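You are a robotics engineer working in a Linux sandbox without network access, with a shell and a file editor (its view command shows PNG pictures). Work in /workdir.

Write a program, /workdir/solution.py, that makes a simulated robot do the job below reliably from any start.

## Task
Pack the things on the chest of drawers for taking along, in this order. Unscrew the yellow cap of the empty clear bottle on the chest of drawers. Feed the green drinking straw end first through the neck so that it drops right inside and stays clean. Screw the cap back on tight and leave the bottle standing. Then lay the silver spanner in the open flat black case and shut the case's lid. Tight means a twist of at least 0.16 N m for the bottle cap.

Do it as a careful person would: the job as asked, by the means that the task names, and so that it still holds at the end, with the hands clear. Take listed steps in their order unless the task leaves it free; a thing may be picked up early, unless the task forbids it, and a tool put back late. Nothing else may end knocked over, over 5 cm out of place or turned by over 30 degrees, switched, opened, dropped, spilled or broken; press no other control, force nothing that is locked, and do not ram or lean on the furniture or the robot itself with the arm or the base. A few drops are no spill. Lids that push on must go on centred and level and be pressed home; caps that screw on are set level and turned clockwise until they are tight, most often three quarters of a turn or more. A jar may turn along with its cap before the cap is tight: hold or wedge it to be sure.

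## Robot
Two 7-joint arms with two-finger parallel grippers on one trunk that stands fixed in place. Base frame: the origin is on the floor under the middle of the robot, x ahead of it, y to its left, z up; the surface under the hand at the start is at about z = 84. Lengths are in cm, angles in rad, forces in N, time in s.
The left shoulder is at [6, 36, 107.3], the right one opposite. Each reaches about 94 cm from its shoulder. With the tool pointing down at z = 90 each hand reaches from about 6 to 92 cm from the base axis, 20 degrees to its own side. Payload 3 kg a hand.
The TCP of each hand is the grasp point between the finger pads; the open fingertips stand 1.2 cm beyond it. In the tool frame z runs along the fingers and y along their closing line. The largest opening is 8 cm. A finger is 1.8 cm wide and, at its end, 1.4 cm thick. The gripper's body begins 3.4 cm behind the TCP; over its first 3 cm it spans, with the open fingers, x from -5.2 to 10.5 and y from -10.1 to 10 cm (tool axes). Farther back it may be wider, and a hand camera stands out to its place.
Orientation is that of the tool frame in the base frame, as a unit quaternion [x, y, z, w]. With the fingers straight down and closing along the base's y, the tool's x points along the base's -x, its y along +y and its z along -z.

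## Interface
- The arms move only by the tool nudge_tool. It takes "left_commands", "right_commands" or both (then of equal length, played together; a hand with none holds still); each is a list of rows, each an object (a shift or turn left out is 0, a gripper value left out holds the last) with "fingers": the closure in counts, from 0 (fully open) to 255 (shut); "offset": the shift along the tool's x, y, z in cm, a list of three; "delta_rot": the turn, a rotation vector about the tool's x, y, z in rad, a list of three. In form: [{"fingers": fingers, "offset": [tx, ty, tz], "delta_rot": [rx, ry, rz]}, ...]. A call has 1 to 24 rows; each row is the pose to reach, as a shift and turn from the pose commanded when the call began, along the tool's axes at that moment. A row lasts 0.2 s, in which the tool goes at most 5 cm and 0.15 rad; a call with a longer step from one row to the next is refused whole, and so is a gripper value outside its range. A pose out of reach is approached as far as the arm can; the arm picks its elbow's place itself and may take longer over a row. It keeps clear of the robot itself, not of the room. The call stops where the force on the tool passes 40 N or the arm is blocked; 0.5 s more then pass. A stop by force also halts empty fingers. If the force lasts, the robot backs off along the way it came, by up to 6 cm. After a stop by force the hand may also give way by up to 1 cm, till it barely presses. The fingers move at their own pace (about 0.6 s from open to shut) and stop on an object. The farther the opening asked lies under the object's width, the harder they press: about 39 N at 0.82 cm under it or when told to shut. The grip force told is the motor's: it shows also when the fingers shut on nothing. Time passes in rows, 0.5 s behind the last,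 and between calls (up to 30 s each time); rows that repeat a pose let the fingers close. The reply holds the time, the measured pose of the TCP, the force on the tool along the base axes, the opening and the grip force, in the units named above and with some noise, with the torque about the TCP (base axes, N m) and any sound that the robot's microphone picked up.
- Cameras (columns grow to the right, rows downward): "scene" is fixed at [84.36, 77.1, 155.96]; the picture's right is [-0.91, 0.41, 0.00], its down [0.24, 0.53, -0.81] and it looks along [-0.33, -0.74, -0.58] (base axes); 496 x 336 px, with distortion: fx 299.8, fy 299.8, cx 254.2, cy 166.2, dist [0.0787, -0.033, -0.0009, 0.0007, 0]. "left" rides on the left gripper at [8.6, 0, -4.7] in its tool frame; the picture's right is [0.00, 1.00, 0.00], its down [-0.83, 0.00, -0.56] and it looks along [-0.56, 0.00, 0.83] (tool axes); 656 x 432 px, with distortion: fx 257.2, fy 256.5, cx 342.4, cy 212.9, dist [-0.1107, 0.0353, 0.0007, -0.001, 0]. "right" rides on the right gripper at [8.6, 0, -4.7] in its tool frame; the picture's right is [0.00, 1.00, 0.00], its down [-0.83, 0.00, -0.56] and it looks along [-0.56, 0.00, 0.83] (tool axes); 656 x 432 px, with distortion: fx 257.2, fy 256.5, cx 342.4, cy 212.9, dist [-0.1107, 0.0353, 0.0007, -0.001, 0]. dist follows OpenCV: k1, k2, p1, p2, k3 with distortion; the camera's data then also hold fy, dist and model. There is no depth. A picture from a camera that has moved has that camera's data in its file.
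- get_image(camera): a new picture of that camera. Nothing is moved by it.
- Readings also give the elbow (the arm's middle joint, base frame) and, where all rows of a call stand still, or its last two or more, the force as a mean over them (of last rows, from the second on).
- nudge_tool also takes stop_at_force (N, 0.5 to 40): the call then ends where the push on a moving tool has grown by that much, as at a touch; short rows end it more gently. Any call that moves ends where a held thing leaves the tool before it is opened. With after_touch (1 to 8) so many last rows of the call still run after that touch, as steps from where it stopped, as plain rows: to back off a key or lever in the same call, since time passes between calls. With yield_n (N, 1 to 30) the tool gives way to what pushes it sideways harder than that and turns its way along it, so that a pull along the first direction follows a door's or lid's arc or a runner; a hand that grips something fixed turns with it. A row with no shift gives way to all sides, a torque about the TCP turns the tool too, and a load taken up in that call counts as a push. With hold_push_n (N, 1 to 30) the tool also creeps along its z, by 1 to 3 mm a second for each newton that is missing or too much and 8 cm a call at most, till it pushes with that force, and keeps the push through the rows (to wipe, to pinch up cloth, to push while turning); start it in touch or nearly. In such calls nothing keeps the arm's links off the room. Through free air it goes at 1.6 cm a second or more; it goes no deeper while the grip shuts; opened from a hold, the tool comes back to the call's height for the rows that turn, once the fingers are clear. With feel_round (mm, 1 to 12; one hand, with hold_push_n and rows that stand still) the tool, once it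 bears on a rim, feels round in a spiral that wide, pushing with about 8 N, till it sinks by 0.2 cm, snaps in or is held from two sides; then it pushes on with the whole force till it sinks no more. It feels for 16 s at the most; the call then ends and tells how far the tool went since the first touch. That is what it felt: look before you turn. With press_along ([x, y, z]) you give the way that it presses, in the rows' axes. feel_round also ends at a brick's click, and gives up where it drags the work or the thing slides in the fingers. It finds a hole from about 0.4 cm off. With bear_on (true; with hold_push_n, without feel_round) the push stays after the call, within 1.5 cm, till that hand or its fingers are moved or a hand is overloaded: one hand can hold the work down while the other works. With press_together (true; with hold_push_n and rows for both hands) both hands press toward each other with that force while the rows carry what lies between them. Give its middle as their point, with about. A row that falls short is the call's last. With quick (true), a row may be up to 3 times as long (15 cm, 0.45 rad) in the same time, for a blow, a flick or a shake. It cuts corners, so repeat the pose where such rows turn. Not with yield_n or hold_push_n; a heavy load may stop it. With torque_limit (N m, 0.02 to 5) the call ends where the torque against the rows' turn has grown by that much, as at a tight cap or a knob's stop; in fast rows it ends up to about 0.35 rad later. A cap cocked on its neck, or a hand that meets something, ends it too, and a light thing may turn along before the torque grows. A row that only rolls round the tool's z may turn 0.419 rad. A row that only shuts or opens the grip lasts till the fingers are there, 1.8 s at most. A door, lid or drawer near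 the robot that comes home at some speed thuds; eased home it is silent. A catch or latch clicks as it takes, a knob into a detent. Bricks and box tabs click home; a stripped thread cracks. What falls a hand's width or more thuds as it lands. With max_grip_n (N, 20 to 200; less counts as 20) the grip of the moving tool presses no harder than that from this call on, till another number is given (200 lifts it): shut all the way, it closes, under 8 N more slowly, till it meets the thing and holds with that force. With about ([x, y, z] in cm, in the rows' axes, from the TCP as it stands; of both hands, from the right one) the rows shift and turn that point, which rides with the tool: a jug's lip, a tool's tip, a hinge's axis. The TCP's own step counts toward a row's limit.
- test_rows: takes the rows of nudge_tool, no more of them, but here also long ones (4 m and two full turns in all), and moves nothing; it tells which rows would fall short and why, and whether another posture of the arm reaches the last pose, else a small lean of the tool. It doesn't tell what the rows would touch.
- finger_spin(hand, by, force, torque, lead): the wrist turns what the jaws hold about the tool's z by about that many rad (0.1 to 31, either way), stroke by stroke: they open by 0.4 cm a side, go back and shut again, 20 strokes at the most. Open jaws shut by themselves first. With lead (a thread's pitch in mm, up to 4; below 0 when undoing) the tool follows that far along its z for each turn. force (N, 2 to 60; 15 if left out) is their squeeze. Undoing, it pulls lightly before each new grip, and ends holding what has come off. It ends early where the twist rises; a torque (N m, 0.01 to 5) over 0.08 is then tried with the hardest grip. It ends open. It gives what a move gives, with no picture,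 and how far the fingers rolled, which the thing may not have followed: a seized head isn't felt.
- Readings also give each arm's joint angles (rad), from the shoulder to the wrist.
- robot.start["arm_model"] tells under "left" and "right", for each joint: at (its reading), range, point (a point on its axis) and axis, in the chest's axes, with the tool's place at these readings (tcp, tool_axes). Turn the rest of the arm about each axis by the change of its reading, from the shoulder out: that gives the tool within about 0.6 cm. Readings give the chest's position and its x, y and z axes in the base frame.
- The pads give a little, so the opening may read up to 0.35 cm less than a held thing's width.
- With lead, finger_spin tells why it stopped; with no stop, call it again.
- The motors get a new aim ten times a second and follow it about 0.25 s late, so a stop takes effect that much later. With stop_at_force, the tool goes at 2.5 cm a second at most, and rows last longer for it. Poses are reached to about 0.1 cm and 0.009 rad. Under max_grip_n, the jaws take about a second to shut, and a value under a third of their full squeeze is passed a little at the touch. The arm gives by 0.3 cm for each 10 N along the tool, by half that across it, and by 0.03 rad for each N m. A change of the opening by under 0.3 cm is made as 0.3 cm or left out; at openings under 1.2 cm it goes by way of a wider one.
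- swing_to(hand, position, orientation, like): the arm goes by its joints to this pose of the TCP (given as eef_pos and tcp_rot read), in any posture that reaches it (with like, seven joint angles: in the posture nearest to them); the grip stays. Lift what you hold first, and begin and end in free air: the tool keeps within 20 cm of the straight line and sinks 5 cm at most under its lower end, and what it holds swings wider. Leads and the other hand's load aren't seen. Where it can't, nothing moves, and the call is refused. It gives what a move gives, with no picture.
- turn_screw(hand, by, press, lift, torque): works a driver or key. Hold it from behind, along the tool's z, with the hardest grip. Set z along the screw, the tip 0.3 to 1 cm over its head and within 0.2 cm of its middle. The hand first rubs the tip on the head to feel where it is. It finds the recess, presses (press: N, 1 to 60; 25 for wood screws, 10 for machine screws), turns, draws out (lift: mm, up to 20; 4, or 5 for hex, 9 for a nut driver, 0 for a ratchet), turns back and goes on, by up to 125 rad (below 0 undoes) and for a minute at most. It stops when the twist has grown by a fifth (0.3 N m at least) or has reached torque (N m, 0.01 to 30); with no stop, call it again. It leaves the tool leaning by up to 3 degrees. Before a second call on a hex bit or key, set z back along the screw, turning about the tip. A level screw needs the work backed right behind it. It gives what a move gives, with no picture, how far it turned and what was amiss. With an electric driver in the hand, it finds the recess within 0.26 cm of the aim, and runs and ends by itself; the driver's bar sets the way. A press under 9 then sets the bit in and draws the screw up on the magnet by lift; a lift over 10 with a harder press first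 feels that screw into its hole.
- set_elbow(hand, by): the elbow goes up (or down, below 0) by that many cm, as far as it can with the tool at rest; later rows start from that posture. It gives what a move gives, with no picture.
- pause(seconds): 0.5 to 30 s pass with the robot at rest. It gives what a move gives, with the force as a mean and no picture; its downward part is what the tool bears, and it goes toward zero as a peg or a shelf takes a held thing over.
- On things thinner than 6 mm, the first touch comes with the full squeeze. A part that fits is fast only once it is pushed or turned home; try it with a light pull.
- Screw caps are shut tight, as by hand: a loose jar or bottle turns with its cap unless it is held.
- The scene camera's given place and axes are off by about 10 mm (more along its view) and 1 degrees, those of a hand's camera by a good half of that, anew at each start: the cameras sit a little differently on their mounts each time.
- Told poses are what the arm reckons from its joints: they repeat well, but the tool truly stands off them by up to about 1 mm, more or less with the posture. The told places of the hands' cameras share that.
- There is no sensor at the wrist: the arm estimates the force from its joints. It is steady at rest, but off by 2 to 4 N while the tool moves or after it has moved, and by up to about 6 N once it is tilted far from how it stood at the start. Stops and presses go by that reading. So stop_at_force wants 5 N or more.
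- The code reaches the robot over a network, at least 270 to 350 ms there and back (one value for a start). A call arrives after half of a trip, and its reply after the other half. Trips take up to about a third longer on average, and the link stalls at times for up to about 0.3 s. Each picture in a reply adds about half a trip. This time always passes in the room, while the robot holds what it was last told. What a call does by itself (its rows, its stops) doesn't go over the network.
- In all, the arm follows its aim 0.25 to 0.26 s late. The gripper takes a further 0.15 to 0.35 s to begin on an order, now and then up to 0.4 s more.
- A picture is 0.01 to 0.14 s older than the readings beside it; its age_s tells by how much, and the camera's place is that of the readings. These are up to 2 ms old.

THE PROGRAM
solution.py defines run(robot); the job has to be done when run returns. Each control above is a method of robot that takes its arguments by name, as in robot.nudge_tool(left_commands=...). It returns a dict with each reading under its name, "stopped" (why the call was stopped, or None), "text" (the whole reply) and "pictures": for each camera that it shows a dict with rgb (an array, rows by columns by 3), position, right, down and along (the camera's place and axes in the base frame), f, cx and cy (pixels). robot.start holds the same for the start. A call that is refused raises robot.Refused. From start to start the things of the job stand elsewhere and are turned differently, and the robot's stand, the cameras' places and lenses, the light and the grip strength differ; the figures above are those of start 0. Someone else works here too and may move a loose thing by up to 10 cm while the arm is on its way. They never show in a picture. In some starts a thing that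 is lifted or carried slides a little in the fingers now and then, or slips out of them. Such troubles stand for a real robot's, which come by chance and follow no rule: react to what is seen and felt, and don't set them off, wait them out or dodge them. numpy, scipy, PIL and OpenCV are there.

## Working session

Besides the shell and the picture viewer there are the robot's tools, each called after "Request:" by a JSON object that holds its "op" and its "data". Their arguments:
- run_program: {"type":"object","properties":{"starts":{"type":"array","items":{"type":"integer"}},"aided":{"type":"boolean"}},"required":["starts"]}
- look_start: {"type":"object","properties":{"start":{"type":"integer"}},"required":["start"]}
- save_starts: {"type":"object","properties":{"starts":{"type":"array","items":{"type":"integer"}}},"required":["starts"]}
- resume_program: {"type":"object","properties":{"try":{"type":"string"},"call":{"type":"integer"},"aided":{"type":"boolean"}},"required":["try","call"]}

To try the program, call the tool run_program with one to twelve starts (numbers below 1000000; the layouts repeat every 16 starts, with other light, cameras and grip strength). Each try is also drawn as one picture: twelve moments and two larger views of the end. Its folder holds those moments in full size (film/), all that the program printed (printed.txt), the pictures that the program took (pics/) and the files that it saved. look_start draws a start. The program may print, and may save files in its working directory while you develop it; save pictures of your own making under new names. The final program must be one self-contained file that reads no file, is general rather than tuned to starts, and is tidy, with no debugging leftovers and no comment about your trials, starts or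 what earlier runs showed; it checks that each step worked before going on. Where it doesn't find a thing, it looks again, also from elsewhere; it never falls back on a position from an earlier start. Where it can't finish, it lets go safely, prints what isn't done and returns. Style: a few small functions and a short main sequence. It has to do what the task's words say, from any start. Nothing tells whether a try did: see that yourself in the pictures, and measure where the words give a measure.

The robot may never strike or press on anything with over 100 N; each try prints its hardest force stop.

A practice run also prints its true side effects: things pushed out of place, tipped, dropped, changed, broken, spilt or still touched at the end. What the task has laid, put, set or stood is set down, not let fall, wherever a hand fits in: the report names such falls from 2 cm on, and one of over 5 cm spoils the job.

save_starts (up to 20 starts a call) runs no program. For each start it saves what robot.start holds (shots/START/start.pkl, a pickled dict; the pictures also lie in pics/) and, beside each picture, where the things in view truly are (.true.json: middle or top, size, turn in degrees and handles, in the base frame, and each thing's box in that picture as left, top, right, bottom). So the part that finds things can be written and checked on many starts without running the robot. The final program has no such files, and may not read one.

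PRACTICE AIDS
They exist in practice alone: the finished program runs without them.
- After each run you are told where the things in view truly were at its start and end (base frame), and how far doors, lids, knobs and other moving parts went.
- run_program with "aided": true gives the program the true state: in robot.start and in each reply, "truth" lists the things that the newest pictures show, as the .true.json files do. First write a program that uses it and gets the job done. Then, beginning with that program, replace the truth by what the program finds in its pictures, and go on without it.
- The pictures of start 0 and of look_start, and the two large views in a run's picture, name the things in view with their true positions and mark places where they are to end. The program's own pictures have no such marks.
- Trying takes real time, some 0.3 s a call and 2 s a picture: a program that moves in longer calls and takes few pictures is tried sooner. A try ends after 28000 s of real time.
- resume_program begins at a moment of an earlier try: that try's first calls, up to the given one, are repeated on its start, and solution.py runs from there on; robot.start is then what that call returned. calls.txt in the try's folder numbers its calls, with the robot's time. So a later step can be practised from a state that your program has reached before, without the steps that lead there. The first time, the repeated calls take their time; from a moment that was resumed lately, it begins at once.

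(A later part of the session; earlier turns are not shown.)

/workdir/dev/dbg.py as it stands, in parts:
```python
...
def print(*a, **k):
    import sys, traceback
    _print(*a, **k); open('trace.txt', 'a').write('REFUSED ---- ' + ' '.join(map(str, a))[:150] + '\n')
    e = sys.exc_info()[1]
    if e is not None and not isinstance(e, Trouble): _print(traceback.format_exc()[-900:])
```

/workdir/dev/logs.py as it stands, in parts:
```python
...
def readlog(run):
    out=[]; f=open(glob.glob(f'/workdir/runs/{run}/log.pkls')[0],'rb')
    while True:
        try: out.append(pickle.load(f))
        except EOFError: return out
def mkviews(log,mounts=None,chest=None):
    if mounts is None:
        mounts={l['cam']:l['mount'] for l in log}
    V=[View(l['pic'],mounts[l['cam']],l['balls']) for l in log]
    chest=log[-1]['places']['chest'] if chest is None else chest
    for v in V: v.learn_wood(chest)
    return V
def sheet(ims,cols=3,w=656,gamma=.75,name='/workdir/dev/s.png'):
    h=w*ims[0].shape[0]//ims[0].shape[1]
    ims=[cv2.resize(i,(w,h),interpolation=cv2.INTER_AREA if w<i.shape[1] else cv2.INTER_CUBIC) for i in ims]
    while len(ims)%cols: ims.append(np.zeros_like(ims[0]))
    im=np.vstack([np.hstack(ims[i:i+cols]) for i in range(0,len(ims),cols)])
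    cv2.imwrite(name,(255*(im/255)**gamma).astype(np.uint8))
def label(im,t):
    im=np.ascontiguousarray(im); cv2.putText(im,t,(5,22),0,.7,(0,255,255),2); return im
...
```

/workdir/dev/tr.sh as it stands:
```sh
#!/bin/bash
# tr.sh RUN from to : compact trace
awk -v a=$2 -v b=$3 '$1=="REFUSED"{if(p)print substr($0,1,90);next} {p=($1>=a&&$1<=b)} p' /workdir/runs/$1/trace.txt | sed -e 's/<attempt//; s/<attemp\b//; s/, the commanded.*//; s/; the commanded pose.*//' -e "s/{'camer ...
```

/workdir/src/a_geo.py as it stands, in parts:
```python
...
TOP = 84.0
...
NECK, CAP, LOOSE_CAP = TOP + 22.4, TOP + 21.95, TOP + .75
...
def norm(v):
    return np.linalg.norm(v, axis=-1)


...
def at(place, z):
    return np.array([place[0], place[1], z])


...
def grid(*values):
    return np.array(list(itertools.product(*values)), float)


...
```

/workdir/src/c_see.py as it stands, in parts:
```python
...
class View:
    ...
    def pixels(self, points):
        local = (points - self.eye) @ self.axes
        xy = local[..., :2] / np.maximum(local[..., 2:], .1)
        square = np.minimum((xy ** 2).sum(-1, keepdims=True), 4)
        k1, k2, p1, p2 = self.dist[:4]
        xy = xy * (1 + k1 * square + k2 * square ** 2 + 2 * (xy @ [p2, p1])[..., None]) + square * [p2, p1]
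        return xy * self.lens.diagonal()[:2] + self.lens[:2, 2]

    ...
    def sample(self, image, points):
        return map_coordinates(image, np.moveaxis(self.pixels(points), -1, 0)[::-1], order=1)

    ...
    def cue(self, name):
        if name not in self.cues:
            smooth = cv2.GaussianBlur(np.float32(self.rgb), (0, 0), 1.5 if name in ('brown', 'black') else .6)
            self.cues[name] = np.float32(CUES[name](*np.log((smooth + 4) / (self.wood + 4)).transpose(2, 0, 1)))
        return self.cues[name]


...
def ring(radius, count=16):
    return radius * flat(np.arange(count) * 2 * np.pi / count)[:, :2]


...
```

```bash
cd /workdir/runs && for r in 021_start42 021_start48 035_start54; do echo == $r; n=$(grep -m1 "left the tool" $r/trace.txt | cut -d' ' -f1); ../dev/tr.sh $r $((n-6)) $((n+1)) 210; done; for r in 033_start39 035_start55 033_start41; do echo == $r;  n=$(grep -B1 -m1 "not got to its aim" $r/trace.txt | head -1| cut -d' ' -f1); ../dev/tr.sh $r $((n-4)) $((n+3)) 250; done; echo; ../dev/tr.sh 035_start49 1 400 | grep -B16 "latch_lid: the case"
```

```text
== 021_start42
198 t432.6 move<approach<pick_spanner<lay_spanner R  [74.96,-2.88,89.28] F[0.4,-0.3,-0.7] w3.3 g0.1 
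199 t432.6 picture<look_again<approach<pick_spanner<lay_spanner R [74.96,-2.88,89.28] F[0.4,-0.3,-0.7] w3.3 g0.1  pic63
200 t434.5 move<pick_spanner<lay_spanner R  [75.0,-2.76,85.4] F[0.5,-1.0,-0.7] w3.3 g0.0 
201 t435.9 grip<pick_spanner<lay_spanner R [74.98,-2.8,85.34] F[1.7,-1.1,-0.8] w0.97 g31.5 
202 t437.9 move<take_rod<pick_spanner<lay_spanner R  [74.91,-2.81,93.34] F[1.2,-1.8,-1.5] w0.97 g30.9 
203 t441.6 swing<approach<lay_spanner R  [69.74,-10.37,124.79] F[1.2,-1.5,-1.4] w0.94 g30.7  dq0.08
204 t443.2 swing<approach<lay_spanner R  [74.15,-25.56,134.52] F[-0.4,-0.8,-0.8] w0.0 g24.2 {stopped: stopped (right hand): the held thing left the tool
REFUSED ---- lay_spanner: stopped (right hand): the held thing left the tool; the commande
205 t444.6 grip<let_go<clear_hands<recover R [74.15,-25.57,134.53] F[-0.9,-2.2,-0.7] w3.3 g0.0 {heard: thud,thud}
== 021_start48
115 t294.8 picture<look_again<approach<pick_spanner<lay_spanner R [58.25,18.15,97.3] F[-1.2,0.6,1.9] w3.29 g0.0  pic39
116 t297.1 move<approach<pick_spanner<lay_spanner R  [58.22,18.05,89.26] F[0.3,-0.1,1.1] w3.29 g0.1 
117 t297.1 picture<look_again<approach<pick_spanner<lay_spanner R [58.22,18.05,89.26] F[0.3,-0.1,1.1] w3.29 g0.1  pic40
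118 t299.0 move<pick_spanner<lay_spanner R  [58.41,18.37,85.33] F[-0.5,-0.4,2.7] w3.29 g0.2 
119 t300.4 grip<pick_spanner<lay_spanner R [58.42,18.35,85.34] F[-0.6,-0.8,1.6] w0.97 g28.0 
120 t302.5 move<take_rod<pick_spanner<lay_spanner R  [58.47,18.27,93.35] F[-0.5,0.0,-0.5] w0.97 g27.6 
121 t305.8 swing<approach<lay_spanner R  [62.15,20.49,113.62] F[-0.3,-1.2,0.2] w0.0 g22.0 {stopped: stopped (right hand): the held thing left the tool
REFUSED ---- lay_spanner: stopped (right hand): the held thing left the tool; the commande
122 t307.2 grip<let_go<clear_hands<recover R [62.15,20.49,113.57] F[-0.3,-1.2,0.2] w3.29 g0.1 
== 035_start54
133 t312.1 move<approach<pick_spanner<new<lay_spanner R  [54.5,0.04,97.3] F[-1.7,0.9,0.8] w3.26 g0.1 
134 t312.1 picture<look_again<approach<pick_spanner<new<lay_spa R [54.5,0.04,97.3] F[-1.7,0.9,0.8] w3.26 g0.1  pic42
135 t314.1 move<approach<pick_spanner<new<lay_spanner R  [54.64,-0.05,89.35] F[-2.0,1.3,2.2] w3.26 g0.1 
136 t314.1 picture<look_again<approach<pick_spanner<new<lay_spa R [54.64,-0.05,89.35] F[-2.0,1.3,2.2] w3.26 g0.1  pic43
137 t316.9 move<pick_spanner<new<lay_spanner R  [54.62,0.27,85.33] F[-1.0,0.2,0.1] w3.26 g0.1 
138 t318.4 grip<pick_spanner<new<lay_spanner R [54.63,0.25,85.36] F[-1.9,1.3,0.0] w0.95 g31.6 
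139 t320.2 move<take_rod<pick_spanner<new<lay_spanner R  [54.62,0.25,92.83] F[-1.0,0.4,0.6] w0.0 g25.2 {stopped: row 6 (right hand): the held thing left the tool
REFUSED ---- lay_spanner: row 6 (right hand): the held thing left the tool; the
140 t321.6 grip<let_go<clear_hands<recover R [54.64,0.25,92.8] F[-1.3,1.4,0.3] w3.3 g0.1 
== 033_start39
209 t428.0 picture<look_again<approach<slide_case<put_case_back R [36.76,30.57,98.97] F[1.2,-1.8,0.5] w6.05 g0.0  pic60
210 t430.2 move<approach<slide_case<put_case_back R  [37.17,30.56,91.98] F[-0.8,-1.2,0.8] w6.05 g0.0 {stops so far: 1,the hardest at 40 N}
211 t430.2 picture<look_again<approach<slide_case<put_case_back R [37.17,30.56,91.98] F[-0.8,-1.2,0.8] w6.05 g0.0  pic61
212 t435.1 move<slide_case<put_case_back R  [48.45,32.16,87.03] F[0.7,-2.2,-0.4] w6.05 g0.0 {stops so far: 1,the hardest at 40 N}
213 t436.7 move<withdraw<slide_case<put_case_back R  [48.39,32.22,95.52] F[0.8,-2.1,-0.5] w6.05 g0.1 {stops so far: 1,the hardest at 40 N}
REFUSED ---- put_case_back: the right hand has not got to its aim
REFUSED ---- Done.
== 035_start55
254 t546.0 picture<look_again<approach<slide_case<put_case_back R [36.71,30.1,99.03] F[-1.0,0.4,0.0] w6.01 g0.1  pic68
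255 t548.4 move<approach<slide_case<put_case_back R  [36.9,30.27,92.07] F[2.5,-2.0,0.2] w6.01 g0.0 
256 t548.4 picture<look_again<approach<slide_case<put_case_back R [36.9,30.27,92.07] F[2.5,-2.0,0.2] w6.01 g0.0  pic69
257 t553.7 move<slide_case<put_case_back R  [48.37,31.97,87.0] F[-2.1,-0.8,0.7] w6.01 g0.0 
258 t556.0 move<withdraw<slide_case<put_case_back R  [48.21,31.96,96.84] F[0.3,-1.2,-1.1] w6.01 g0.1 
REFUSED ---- put_case_back: the right hand has not got to its aim
REFUSED ---- Done.
== 033_start41
170 t378.1 grip<carry_bottle<put_bottle_back R {max_grip_n: 25} [58.37,5.57,106.37] F[-1.5,-0.1,1.8] w3.08 g25.6 
171 t381.5 move<carry_bottle<put_bottle_back R  [73.87,-1.4,107.7] F[-1.4,-0.6,2.4] w3.08 g25.2 
172 t384.5 move<touch<carry_bottle<put_bottle_back R {stop_at_force: 5} [73.83,-1.4,106.38] F[-0.8,-0.6,2.1] w3.08 g25.7 {stopped: "row 10 (right hand): FORCE
173 t386.2 grip<let_go<carry_bottle<put_bottle_back R [73.83,-1.4,106.39] F[-0.8,-0.7,1.7] w8.01 g0.1 
174 t388.1 move<withdraw<let_go<carry_bottle<put_bottle_back R  [74.51,-3.79,116.85] F[0.2,-1.7,1.6] w8.01 g0.0 
REFUSED ---- put_bottle_back: the right hand has not got to its aim
175 t391.6 swing<approach<pick_spanner<lay_spanner R  [72.44,-3.41,112.89] F[0.2,-0.1,1.8] w8.01 g0.1  dq0.02
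176 t393.5 swing<approach<pick_spanner<lay_spanner R  [66.71,-6.17,105.98] F[0.0,-0.3,0.7] w8.01 g0.1  dq0.00
177 t395.4 swing<approach<pick_spanner<lay_spanner R  [56.98,-9.44,97.31] F[-0.2,-1.0,1.2] w8.01 g0.0  dq0.04

172 t373.8 swing<look<look_at_lid<lower_lid R  [44.17,-10.26,110.12] F[1.0,0.0,-0.1] w0.0 g28.3  dq0.01
173 t373.8 picture<look<look_at_lid<lower_lid R [44.17,-10.26,110.12] F[1.0,0.0,-0.1] w0.0 g28.3  pic53
174 t376.9 swing<look<look_at_lid<lower_lid R  [43.49,-22.48,110.12] F[1.1,0.2,-1.6] w0.0 g28.3  dq0.00
175 t376.9 picture<look<look_at_lid<lower_lid R [43.49,-22.48,110.12] F[1.1,0.2,-1.6] w0.0 g28.3  pic54
176 t380.3 swing<look<look_at_lid<lower_lid R  [51.04,-28.81,109.86] F[0.1,0.7,-1.5] w0.0 g28.2  dq0.02
177 t380.3 picture<look<look_at_lid<lower_lid R [51.04,-28.81,109.86] F[0.1,0.7,-1.5] w0.0 g28.2  pic55
178 t384.0 swing<approach<new<latch_lid R  [55.45,-20.69,102.24] F[-0.4,-0.1,-0.3] w0.0 g28.0  dq0.01
179 t385.0 move<approach<new<latch_lid R  [55.43,-20.71,102.25] F[-0.7,0.2,-0.5] w0.0 g28.1 
180 t385.0 picture<look_again<approach<new<latch_lid R [55.43,-20.71,102.25] F[-0.7,0.2,-0.5] w0.0 g28.1  pic56
181 t386.7 move<withdraw<look_again<approach<new<latch_lid R  [55.43,-20.71,102.25] F[-0.7,0.0,-0.5] w0.0 g27.6 
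182 t390.9 swing<look<search<look_again<approach<new<latch_lid<a R  [46.21,-11.54,110.44] F[0.0,0.6,-0.6] w0.0 g28.1  dq0.00
183 t390.9 picture<look<search<look_again<approach<new<latch_li R [46.21,-11.54,110.44] F[0.0,0.6,-0.6] w0.0 g28.1  pic57
184 t394.5 swing<look<search<look_again<approach<new<latch_lid<a R  [54.72,-15.32,117.39] F[-1.7,0.5,-2.1] w0.0 g28.7  dq0.01
185 t394.5 picture<look<search<look_again<approach<new<latch_li R [54.72,-15.32,117.39] F[-1.7,0.5,-2.1] w0.0 g28.7  pic58
186 t397.6 swing<look<search<look_again<approach<new<latch_lid<a R  [52.76,-19.4,108.02] F[-0.5,0.3,-1.3] w0.0 g27.6  dq0.01
187 t397.6 picture<look<search<look_again<approach<new<latch_li R [52.76,-19.4,108.02] F[-0.5,0.3,-1.3] w0.0 g27.6  pic59
REFUSED ---- latch_lid: the case has moved
```

```bash
cd /workdir/dev && cat > t_moved.py <<'E'
from logs import *
for run in sorted(glob.glob('/workdir/runs/'+sys.argv[1]+'*/log.pkls')):
    run=run.split('/')[-2]; log=readlog(run); out=[]; last={}
    for i,l in enumerate(log):
        for k,t in l['truth'].items():
            c=t.get('centre') or t.get('top')
            if c is None: continue
            if k in last and last[k] is not None and norm(np.array(c)-last[k])>.8:
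                out.append(f"{k[:9]}@{i}:{l['tag'].split('<')[-2][:12] if '<' in l['tag'] else l['tag']}:{norm(np.array(c)-last[k]):.0f}"); last[k]=None
            elif k not in last: last[k]=np.array(c)
    print(run,*out)
E
python t_moved.py '0[23][135]_' | cut -c1-200; python - <<'E'
from logs import *
print(readlog('035_start49')[20]['truth'])
E
```

```text
021_start48 bottle ca@19:feed_straw:24 drinking @24:feed_straw:43 empty bot@34:screw_cap_on:1 spare bot@34:screw_cap_on:1 spanner@41:recover:10
033_start19 empty bot@17:make_workabl:5 spare bot@17:make_workabl:5 bottle ca@17:make_workabl:5 drinking @27:feed_straw:45 spanner@47:lay_spanner:30 tool case@52:lower_lid:11
033_start35 empty bot@17:make_workabl:5 spare bot@17:make_workabl:5 bottle ca@17:make_workabl:5 drinking @27:feed_straw:45 spanner@50:lay_spanner:31 tool case@50:lay_spanner:1
033_start39 empty bot@17:make_workabl:40 spare bot@17:make_workabl:40 bottle ca@17:make_workabl:40 drinking @30:feed_straw:57 spanner@47:lay_spanner:24 tool case@52:lower_lid:8 tool case@52:lower_lid:
033_start41 empty bot@17:make_workabl:17 spare bot@17:make_workabl:17 bottle ca@17:make_workabl:17 drinking @30:feed_straw:45 spanner@55:lay_spanner:17 tool case@60:lower_lid:7 tool case@60:lower_lid:
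033_start42 empty bot@17:make_workabl:8 spare bot@17:make_workabl:8 bottle ca@17:make_workabl:8 drinking @27:feed_straw:46
033_start43 empty bot@17:make_workabl:8 spare bot@17:make_workabl:8 bottle ca@17:make_workabl:8 drinking @27:feed_straw:46 spanner@47:lay_spanner:33 tool case@52:lower_lid:11
033_start44 empty bot@17:make_workabl:15 spare bot@17:make_workabl:15 bottle ca@17:make_workabl:15 drinking @27:feed_straw:46 spanner@50:lay_spanner:18 tool case@55:lower_lid:11
033_start45 empty bot@17:make_workabl:26 spare bot@17:make_workabl:26 bottle ca@17:make_workabl:26 drinking @27:feed_straw:51
033_start46 empty bot@17:make_workabl:30 spare bot@17:make_workabl:30 bottle ca@17:make_workabl:30 drinking @27:feed_straw:51 spanner@50:lay_spanner:24 tool case@55:lower_lid:11
033_start47 empty bot@21:make_workabl:13 spare bot@21:make_workabl:13 bottle ca@21:make_workabl:13 drinking @31:feed_straw:45 spanner@48:lay_spanner:29 tool case@53:lower_lid:11
033_start48 bottle ca@19:feed_straw:24 drinking @24:feed_straw:43 spanner@38:lay_spanner:31 tool case@46:lower_lid:11
033_start6 empty bot@17:make_workabl:17 spare bot@17:make_workabl:17 bottle ca@17:make_workabl:17 drinking @27:feed_straw:44 spanner@44:lay_spanner:28 tool case@49:lower_lid:11
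035_start49 empty bot@21:make_workabl:28 spare bot@21:make_workabl:28 bottle ca@21:make_workabl:28 drinking @31:feed_straw:44 spanner@48:lay_spanner:25 tool case@53:lower_lid:11
035_start50 bottle ca@19:feed_straw:24 drinking @24:feed_straw:44 spanner@44:lay_spanner:26 tool case@49:lower_lid:11
035_start51 empty bot@17:make_workabl:5 spare bot@17:make_workabl:5 bottle ca@17:make_workabl:5 drinking @27:feed_straw:7 spanner@52:lay_spanner:31 tool case@57:lower_lid:11
035_start52 bottle ca@19:feed_straw:24 drinking @24:feed_straw:42 spanner@42:lay_spanner:22 tool case@47:lower_lid:11
035_start53 bottle ca@19:feed_straw:24 drinking @29:feed_straw:45 spanner@43:lay_spanner:30 tool case@48:lower_lid:11
035_start54 empty bot@17:make_workabl:17 spare bot@17:make_workabl:17 bottle ca@17:make_workabl:17 drinking @27:feed_straw:44 spanner@49:lay_spanner:29 tool case@54:lower_lid:11
035_start55 empty bot@17:make_workabl:38 spare bot@17:make_workabl:38 bottle ca@17:make_workabl:38 drinking @30:feed_straw:33 spanner@55:lay_spanner:24 tool case@60:lower_lid:8 tool case@60:lower_lid:
035_start56 empty bot@17:make_workabl:35 spare bot@17:make_workabl:35 bottle ca@17:make_workabl:35 drinking @27:feed_straw:52 spanner@44:lay_spanner:29 tool case@53:new:11
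035_start57 empty bot@17:make_workabl:17 spare bot@17:make_workabl:17 bottle ca@17:make_workabl:17 drinking @27:feed_straw:45 spanner@44:lay_spanner:11 tool case@51:lower_lid:6 tool case@51:lower_lid:
035_start58 empty bot@17:make_workabl:10 spare bot@17:make_workabl:10 bottle ca@17:make_workabl:10 drinking @36:feed_straw:47 spanner@53:lay_spanner:2 tool case@55:recover:1 tool case@55:recover:1 too
035_start59 empty bot@17:make_workabl:8 spare bot@17:make_workabl:8 bottle ca@17:make_workabl:8 drinking @27:feed_straw:46
035_start60 empty bot@17:make_workabl:13 spare bot@17:make_workabl:13 bottle ca@17:make_workabl:13 drinking @27:feed_straw:45
{'empty bottle': {'name': 'empty bottle', 'centre': [83.2, -7.7, 95.2], 'size': [6.3, 6.0, 22.4], 'yaw': -27.0, 'tilt': 0, 'foot_top_z': [84.0, 106.4], 't': 97.7}, 'drinking straw': {'name': 'drinking straw', 'centre': [77.6, 21.0, 84.3], 'size': [0.7, 0.7, 21.4], 'yaw': 135.0, 'tilt': 90, 'foot_top_z': [83.9, 84.8], 't': 97.7}, 'spare bottle/top': {'name': 'spare bottle', 'top': [83.2, -7.7, 84.4], 'size': [3.7, 3.7], 'yaw': -27.0, 't': 97.7}, 'spanner': {'name': 'spanner', 'centre': [41.7, -4.8, 84.3], 'size': [13.9, 2.4, 0.7], 'yaw': -120.0, 'tilt': 1, 'foot_top_z': [83.9, 84.7], 'handles': [[41.6, -4.8, 84.3]], 't': 97.7}, 'tool case/top': {'name': 'tool case', 'top': [58.3, -17.0, 84.4], 'size': [18.4, 11.9], 'yaw': -40.0, 't': 97.7}, 'tool case lid': {'name': 'tool case lid', 'centre': [65.0, -9.1, 92.8], 'handles': [[66.2, -7.7, 99.1]], 'moves': 'turns', 'axis': [-0.76, 0.65, 0.0], 'pivot': [62.5, -12.1, 87.4], 'now': 115.0, 'shut_open': [0.0, 115.0], 't': 97.7}, 'tool case': {'name': 'tool case', 'centre': [58.3, -17.0, 85.7], 'size': [19.0, 12.5, 3.4], 'yaw': -40.0, 'tilt': 0, 'foot_top_z': [84.0, 87.4], 't': 97.7}, 'bottle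 cap': {'name': 'bottle cap', 'centre': [83.2, -7.7, 106.0], 'size': [3.1, 3.1, 1.5], 'yaw': -27.0, 'tilt': 0, 'foot_top_z': [105.2, 106.7], 't': 97.7}, 'desk fan plug': {'name': 'desk fan plug', 'centre': [98.8, -5.5, 104.0], 'size': [3.6, 4.0, 4.3], 'yaw': -135.0, 'tilt': 90, 'foot_top_z': [102.0, 106.0], 't': 97.7}, 'desk fan cord': {'name': 'desk fan cord', 'centre': [101.4, 0.9, 87.8], 'corners': [[96.1, -4.7, 88.3], [98.3, -4.6, 100.4], [106.5, 14.8, 85.2], [105.8, 14.5, 85.0]], 'top_z': 101.0, 't': 97.7}, 'desk fan vanes': {'name': 'desk fan vanes', 'centre': [95.3, 22.6, 110.5], 'moves': 'turns', 'axis': [0.82, -0.57, 0.0], 'pivot': [97.5, 21.1, 110.5], 'now': 0.0, 'shut_open': [0.0, 180.0], 't': 97.7}, 'desk fan': {'name': 'desk fan', 'centre': [98.7, 20.2, 103.9], 'size': [26.8, 22.0, 39.9], 'yaw': -125.0, 'tilt': 0, 'foot_top_z': [84.0, 123.9], 'handles': [[98.3, 20.5, 97.7]], 't': 97.7}, 'top chest drawer': {'name': 'top chest drawer', 'centre': [73.9, 11.0, 71.4], 'handles': [[76.0, 37.3, 73.3], [47.6, 8.8, 73.3]], 'moves': 'slides', 'axis': [-0.71, 0.71, 0.0], 'now': 0.0, 'shut_open': [0.0, 34.3], 't': 97.7}, 'desk fan speed dial': {'name': 'desk fan speed dial', 'centre': [92.9, 24.3, 88.7], 'handles': [[92.9, 24.3, 88.6]], 'moves': 'turns', 'axis': [0.0, 0.0, -1.0], 'pivot': [92.9, 24.3, 87.6], 'now': 0.0, 'shut_open': [0.0, 120.0], 't': 97.7}}
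```

```bash
cd /workdir/dev && cat > t_in.py <<'E'
from logs import *
def fit(views,place):
    feet, heads = np.insert(ring(2.4, 48), 2, TOP + .5, axis=1), grid(*[np.linspace(-1, 1, 9)] * 2, [NECK - 1])
    lines = at(place,0) + feet[:, None, None] + np.linspace(.15, .8, 10)[:, None] * (heads - feet[:, None])[:, :, None]
    s=np.array([v.sample(v.cue('greenish'), lines).mean(-1) for v in views])
    return s.max((1,2)).round(2), s.mean(0).max().round(2)
ims=[]
for run in sorted(glob.glob('/workdir/runs/03[35]_*/log.pkls')):
    run=run.split('/')[-2]; log=readlog(run); out=[]
    for i,l in enumerate(log[:-2]):
        if l['cam']=='left' and l['tag'].startswith('feed_straw') and l['read']['left_width']>1:
            V=mkviews(log[i:i+2],chest=l['places']['chest']); out.append((i,*fit(V,l['places']['bottle'])))
            for v in V:
                c=v.pixels(at(l['places']['bottle'],TOP+12)).astype(int); ims.append(label(cv2.getRectSubPix(v.rgb[:,:,::-1].copy(),(200,260),tuple(map(float,c))),run[9:]))
        if all('look_at_bottle' in k['tag'] for k in log[i:i+3]):
            V=mkviews(log[i:i+3],chest=l['places']['chest']); out.append(('L',i,*fit(V,l['places']['bottle']),l['truth']['drinking straw']['centre'][2]))
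    print(run,*[' '.join(map(str,o)) for o in out],sep=' | ')
sheet(ims,12,160)
E
python t_in.py
```

```text
033_start19 | 23 [0.43 0.  ] 0.22 | 31 [1.   0.22] 0.5
033_start35 | 23 [0.48 0.  ] 0.24 | 37 [1.   0.04] 0.5
033_start39 | 23 [0.07 0.  ] 0.04 | 34 [1.  0.8] 0.64
033_start41 | 23 [0. 0.] 0.0 | 40 [1.   0.12] 0.51
033_start42 | 23 [0. 0.] 0.0
033_start43 | 23 [0. 0.] 0.0 | 31 [1.   0.46] 0.5
033_start44 | 23 [0.06 0.  ] 0.03 | 37 [1.   0.34] 0.54
033_start45 | 23 [0. 0.] 0.0
033_start46 | 23 [0. 0.] 0.0 | 37 [1.   0.33] 0.54
033_start47 | 27 [0.   0.06] 0.03 | 35 [1. 1.] 0.68
033_start48 | 20 [0.18 0.  ] 0.09 | 28 [1. 1.] 0.67
033_start6 | 23 [0.21 0.04] 0.11 | 31 [1. 1.] 0.67
035_start49 | 27 [0. 0.] 0.0 | 35 [1. 0.] 0.5
035_start50 | 20 [0.   0.05] 0.02 | 34 [1. 1.] 0.67
035_start51 | 23 [0.09 0.  ] 0.04 | L 29 [0.  0.1 0. ] 0.03 84.3 | L 38 [0.1 0.1 0. ] 0.07 84.3
035_start52 | 20 [0. 0.] 0.0 | 28 [1.   0.82] 0.65
035_start53 | 20 [0. 0.] 0.0 | 33 [1.   0.83] 0.62
035_start54 | 23 [0.23 0.  ] 0.12 | 31 [1.   0.97] 0.66
035_start55 | 23 [0.   0.19] 0.09 | L 32 [0.05 0.05 0.06] 0.05 84.3 | 42 [1. 1.] 0.68
035_start56 | 23 [0. 0.] 0.0 | 31 [1.   0.59] 0.56
035_start57 | 23 [0.   0.09] 0.04 | 31 [1. 1.] 0.69
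035_start58 | 23 [0.   0.06] 0.03 | 40 [1. 1.] 0.67
035_start59 | 23 [0. 0.] 0.0 | 31 [1.   0.13] 0.5
035_start60 | 23 [0.04 0.  ] 0.02 | 31 [1.   0.18] 0.5 | L 37 [0.95 1.   0.78] 0.51 95.1 | L 46 [1.   1.   0.74] 0.54 95.1 | L 55 [1.   1.   0.59] 0.53 95.1 | L 64 [0.99 1.   0.74] 0.52 95.1 | L 73 [0.95 1.   0.69] 0.52 95.1 | L 82 [0.96 0.99 0.71] 0.5 95.1 | L 91 [1.   1.   0.61] 0.49 95.1
```

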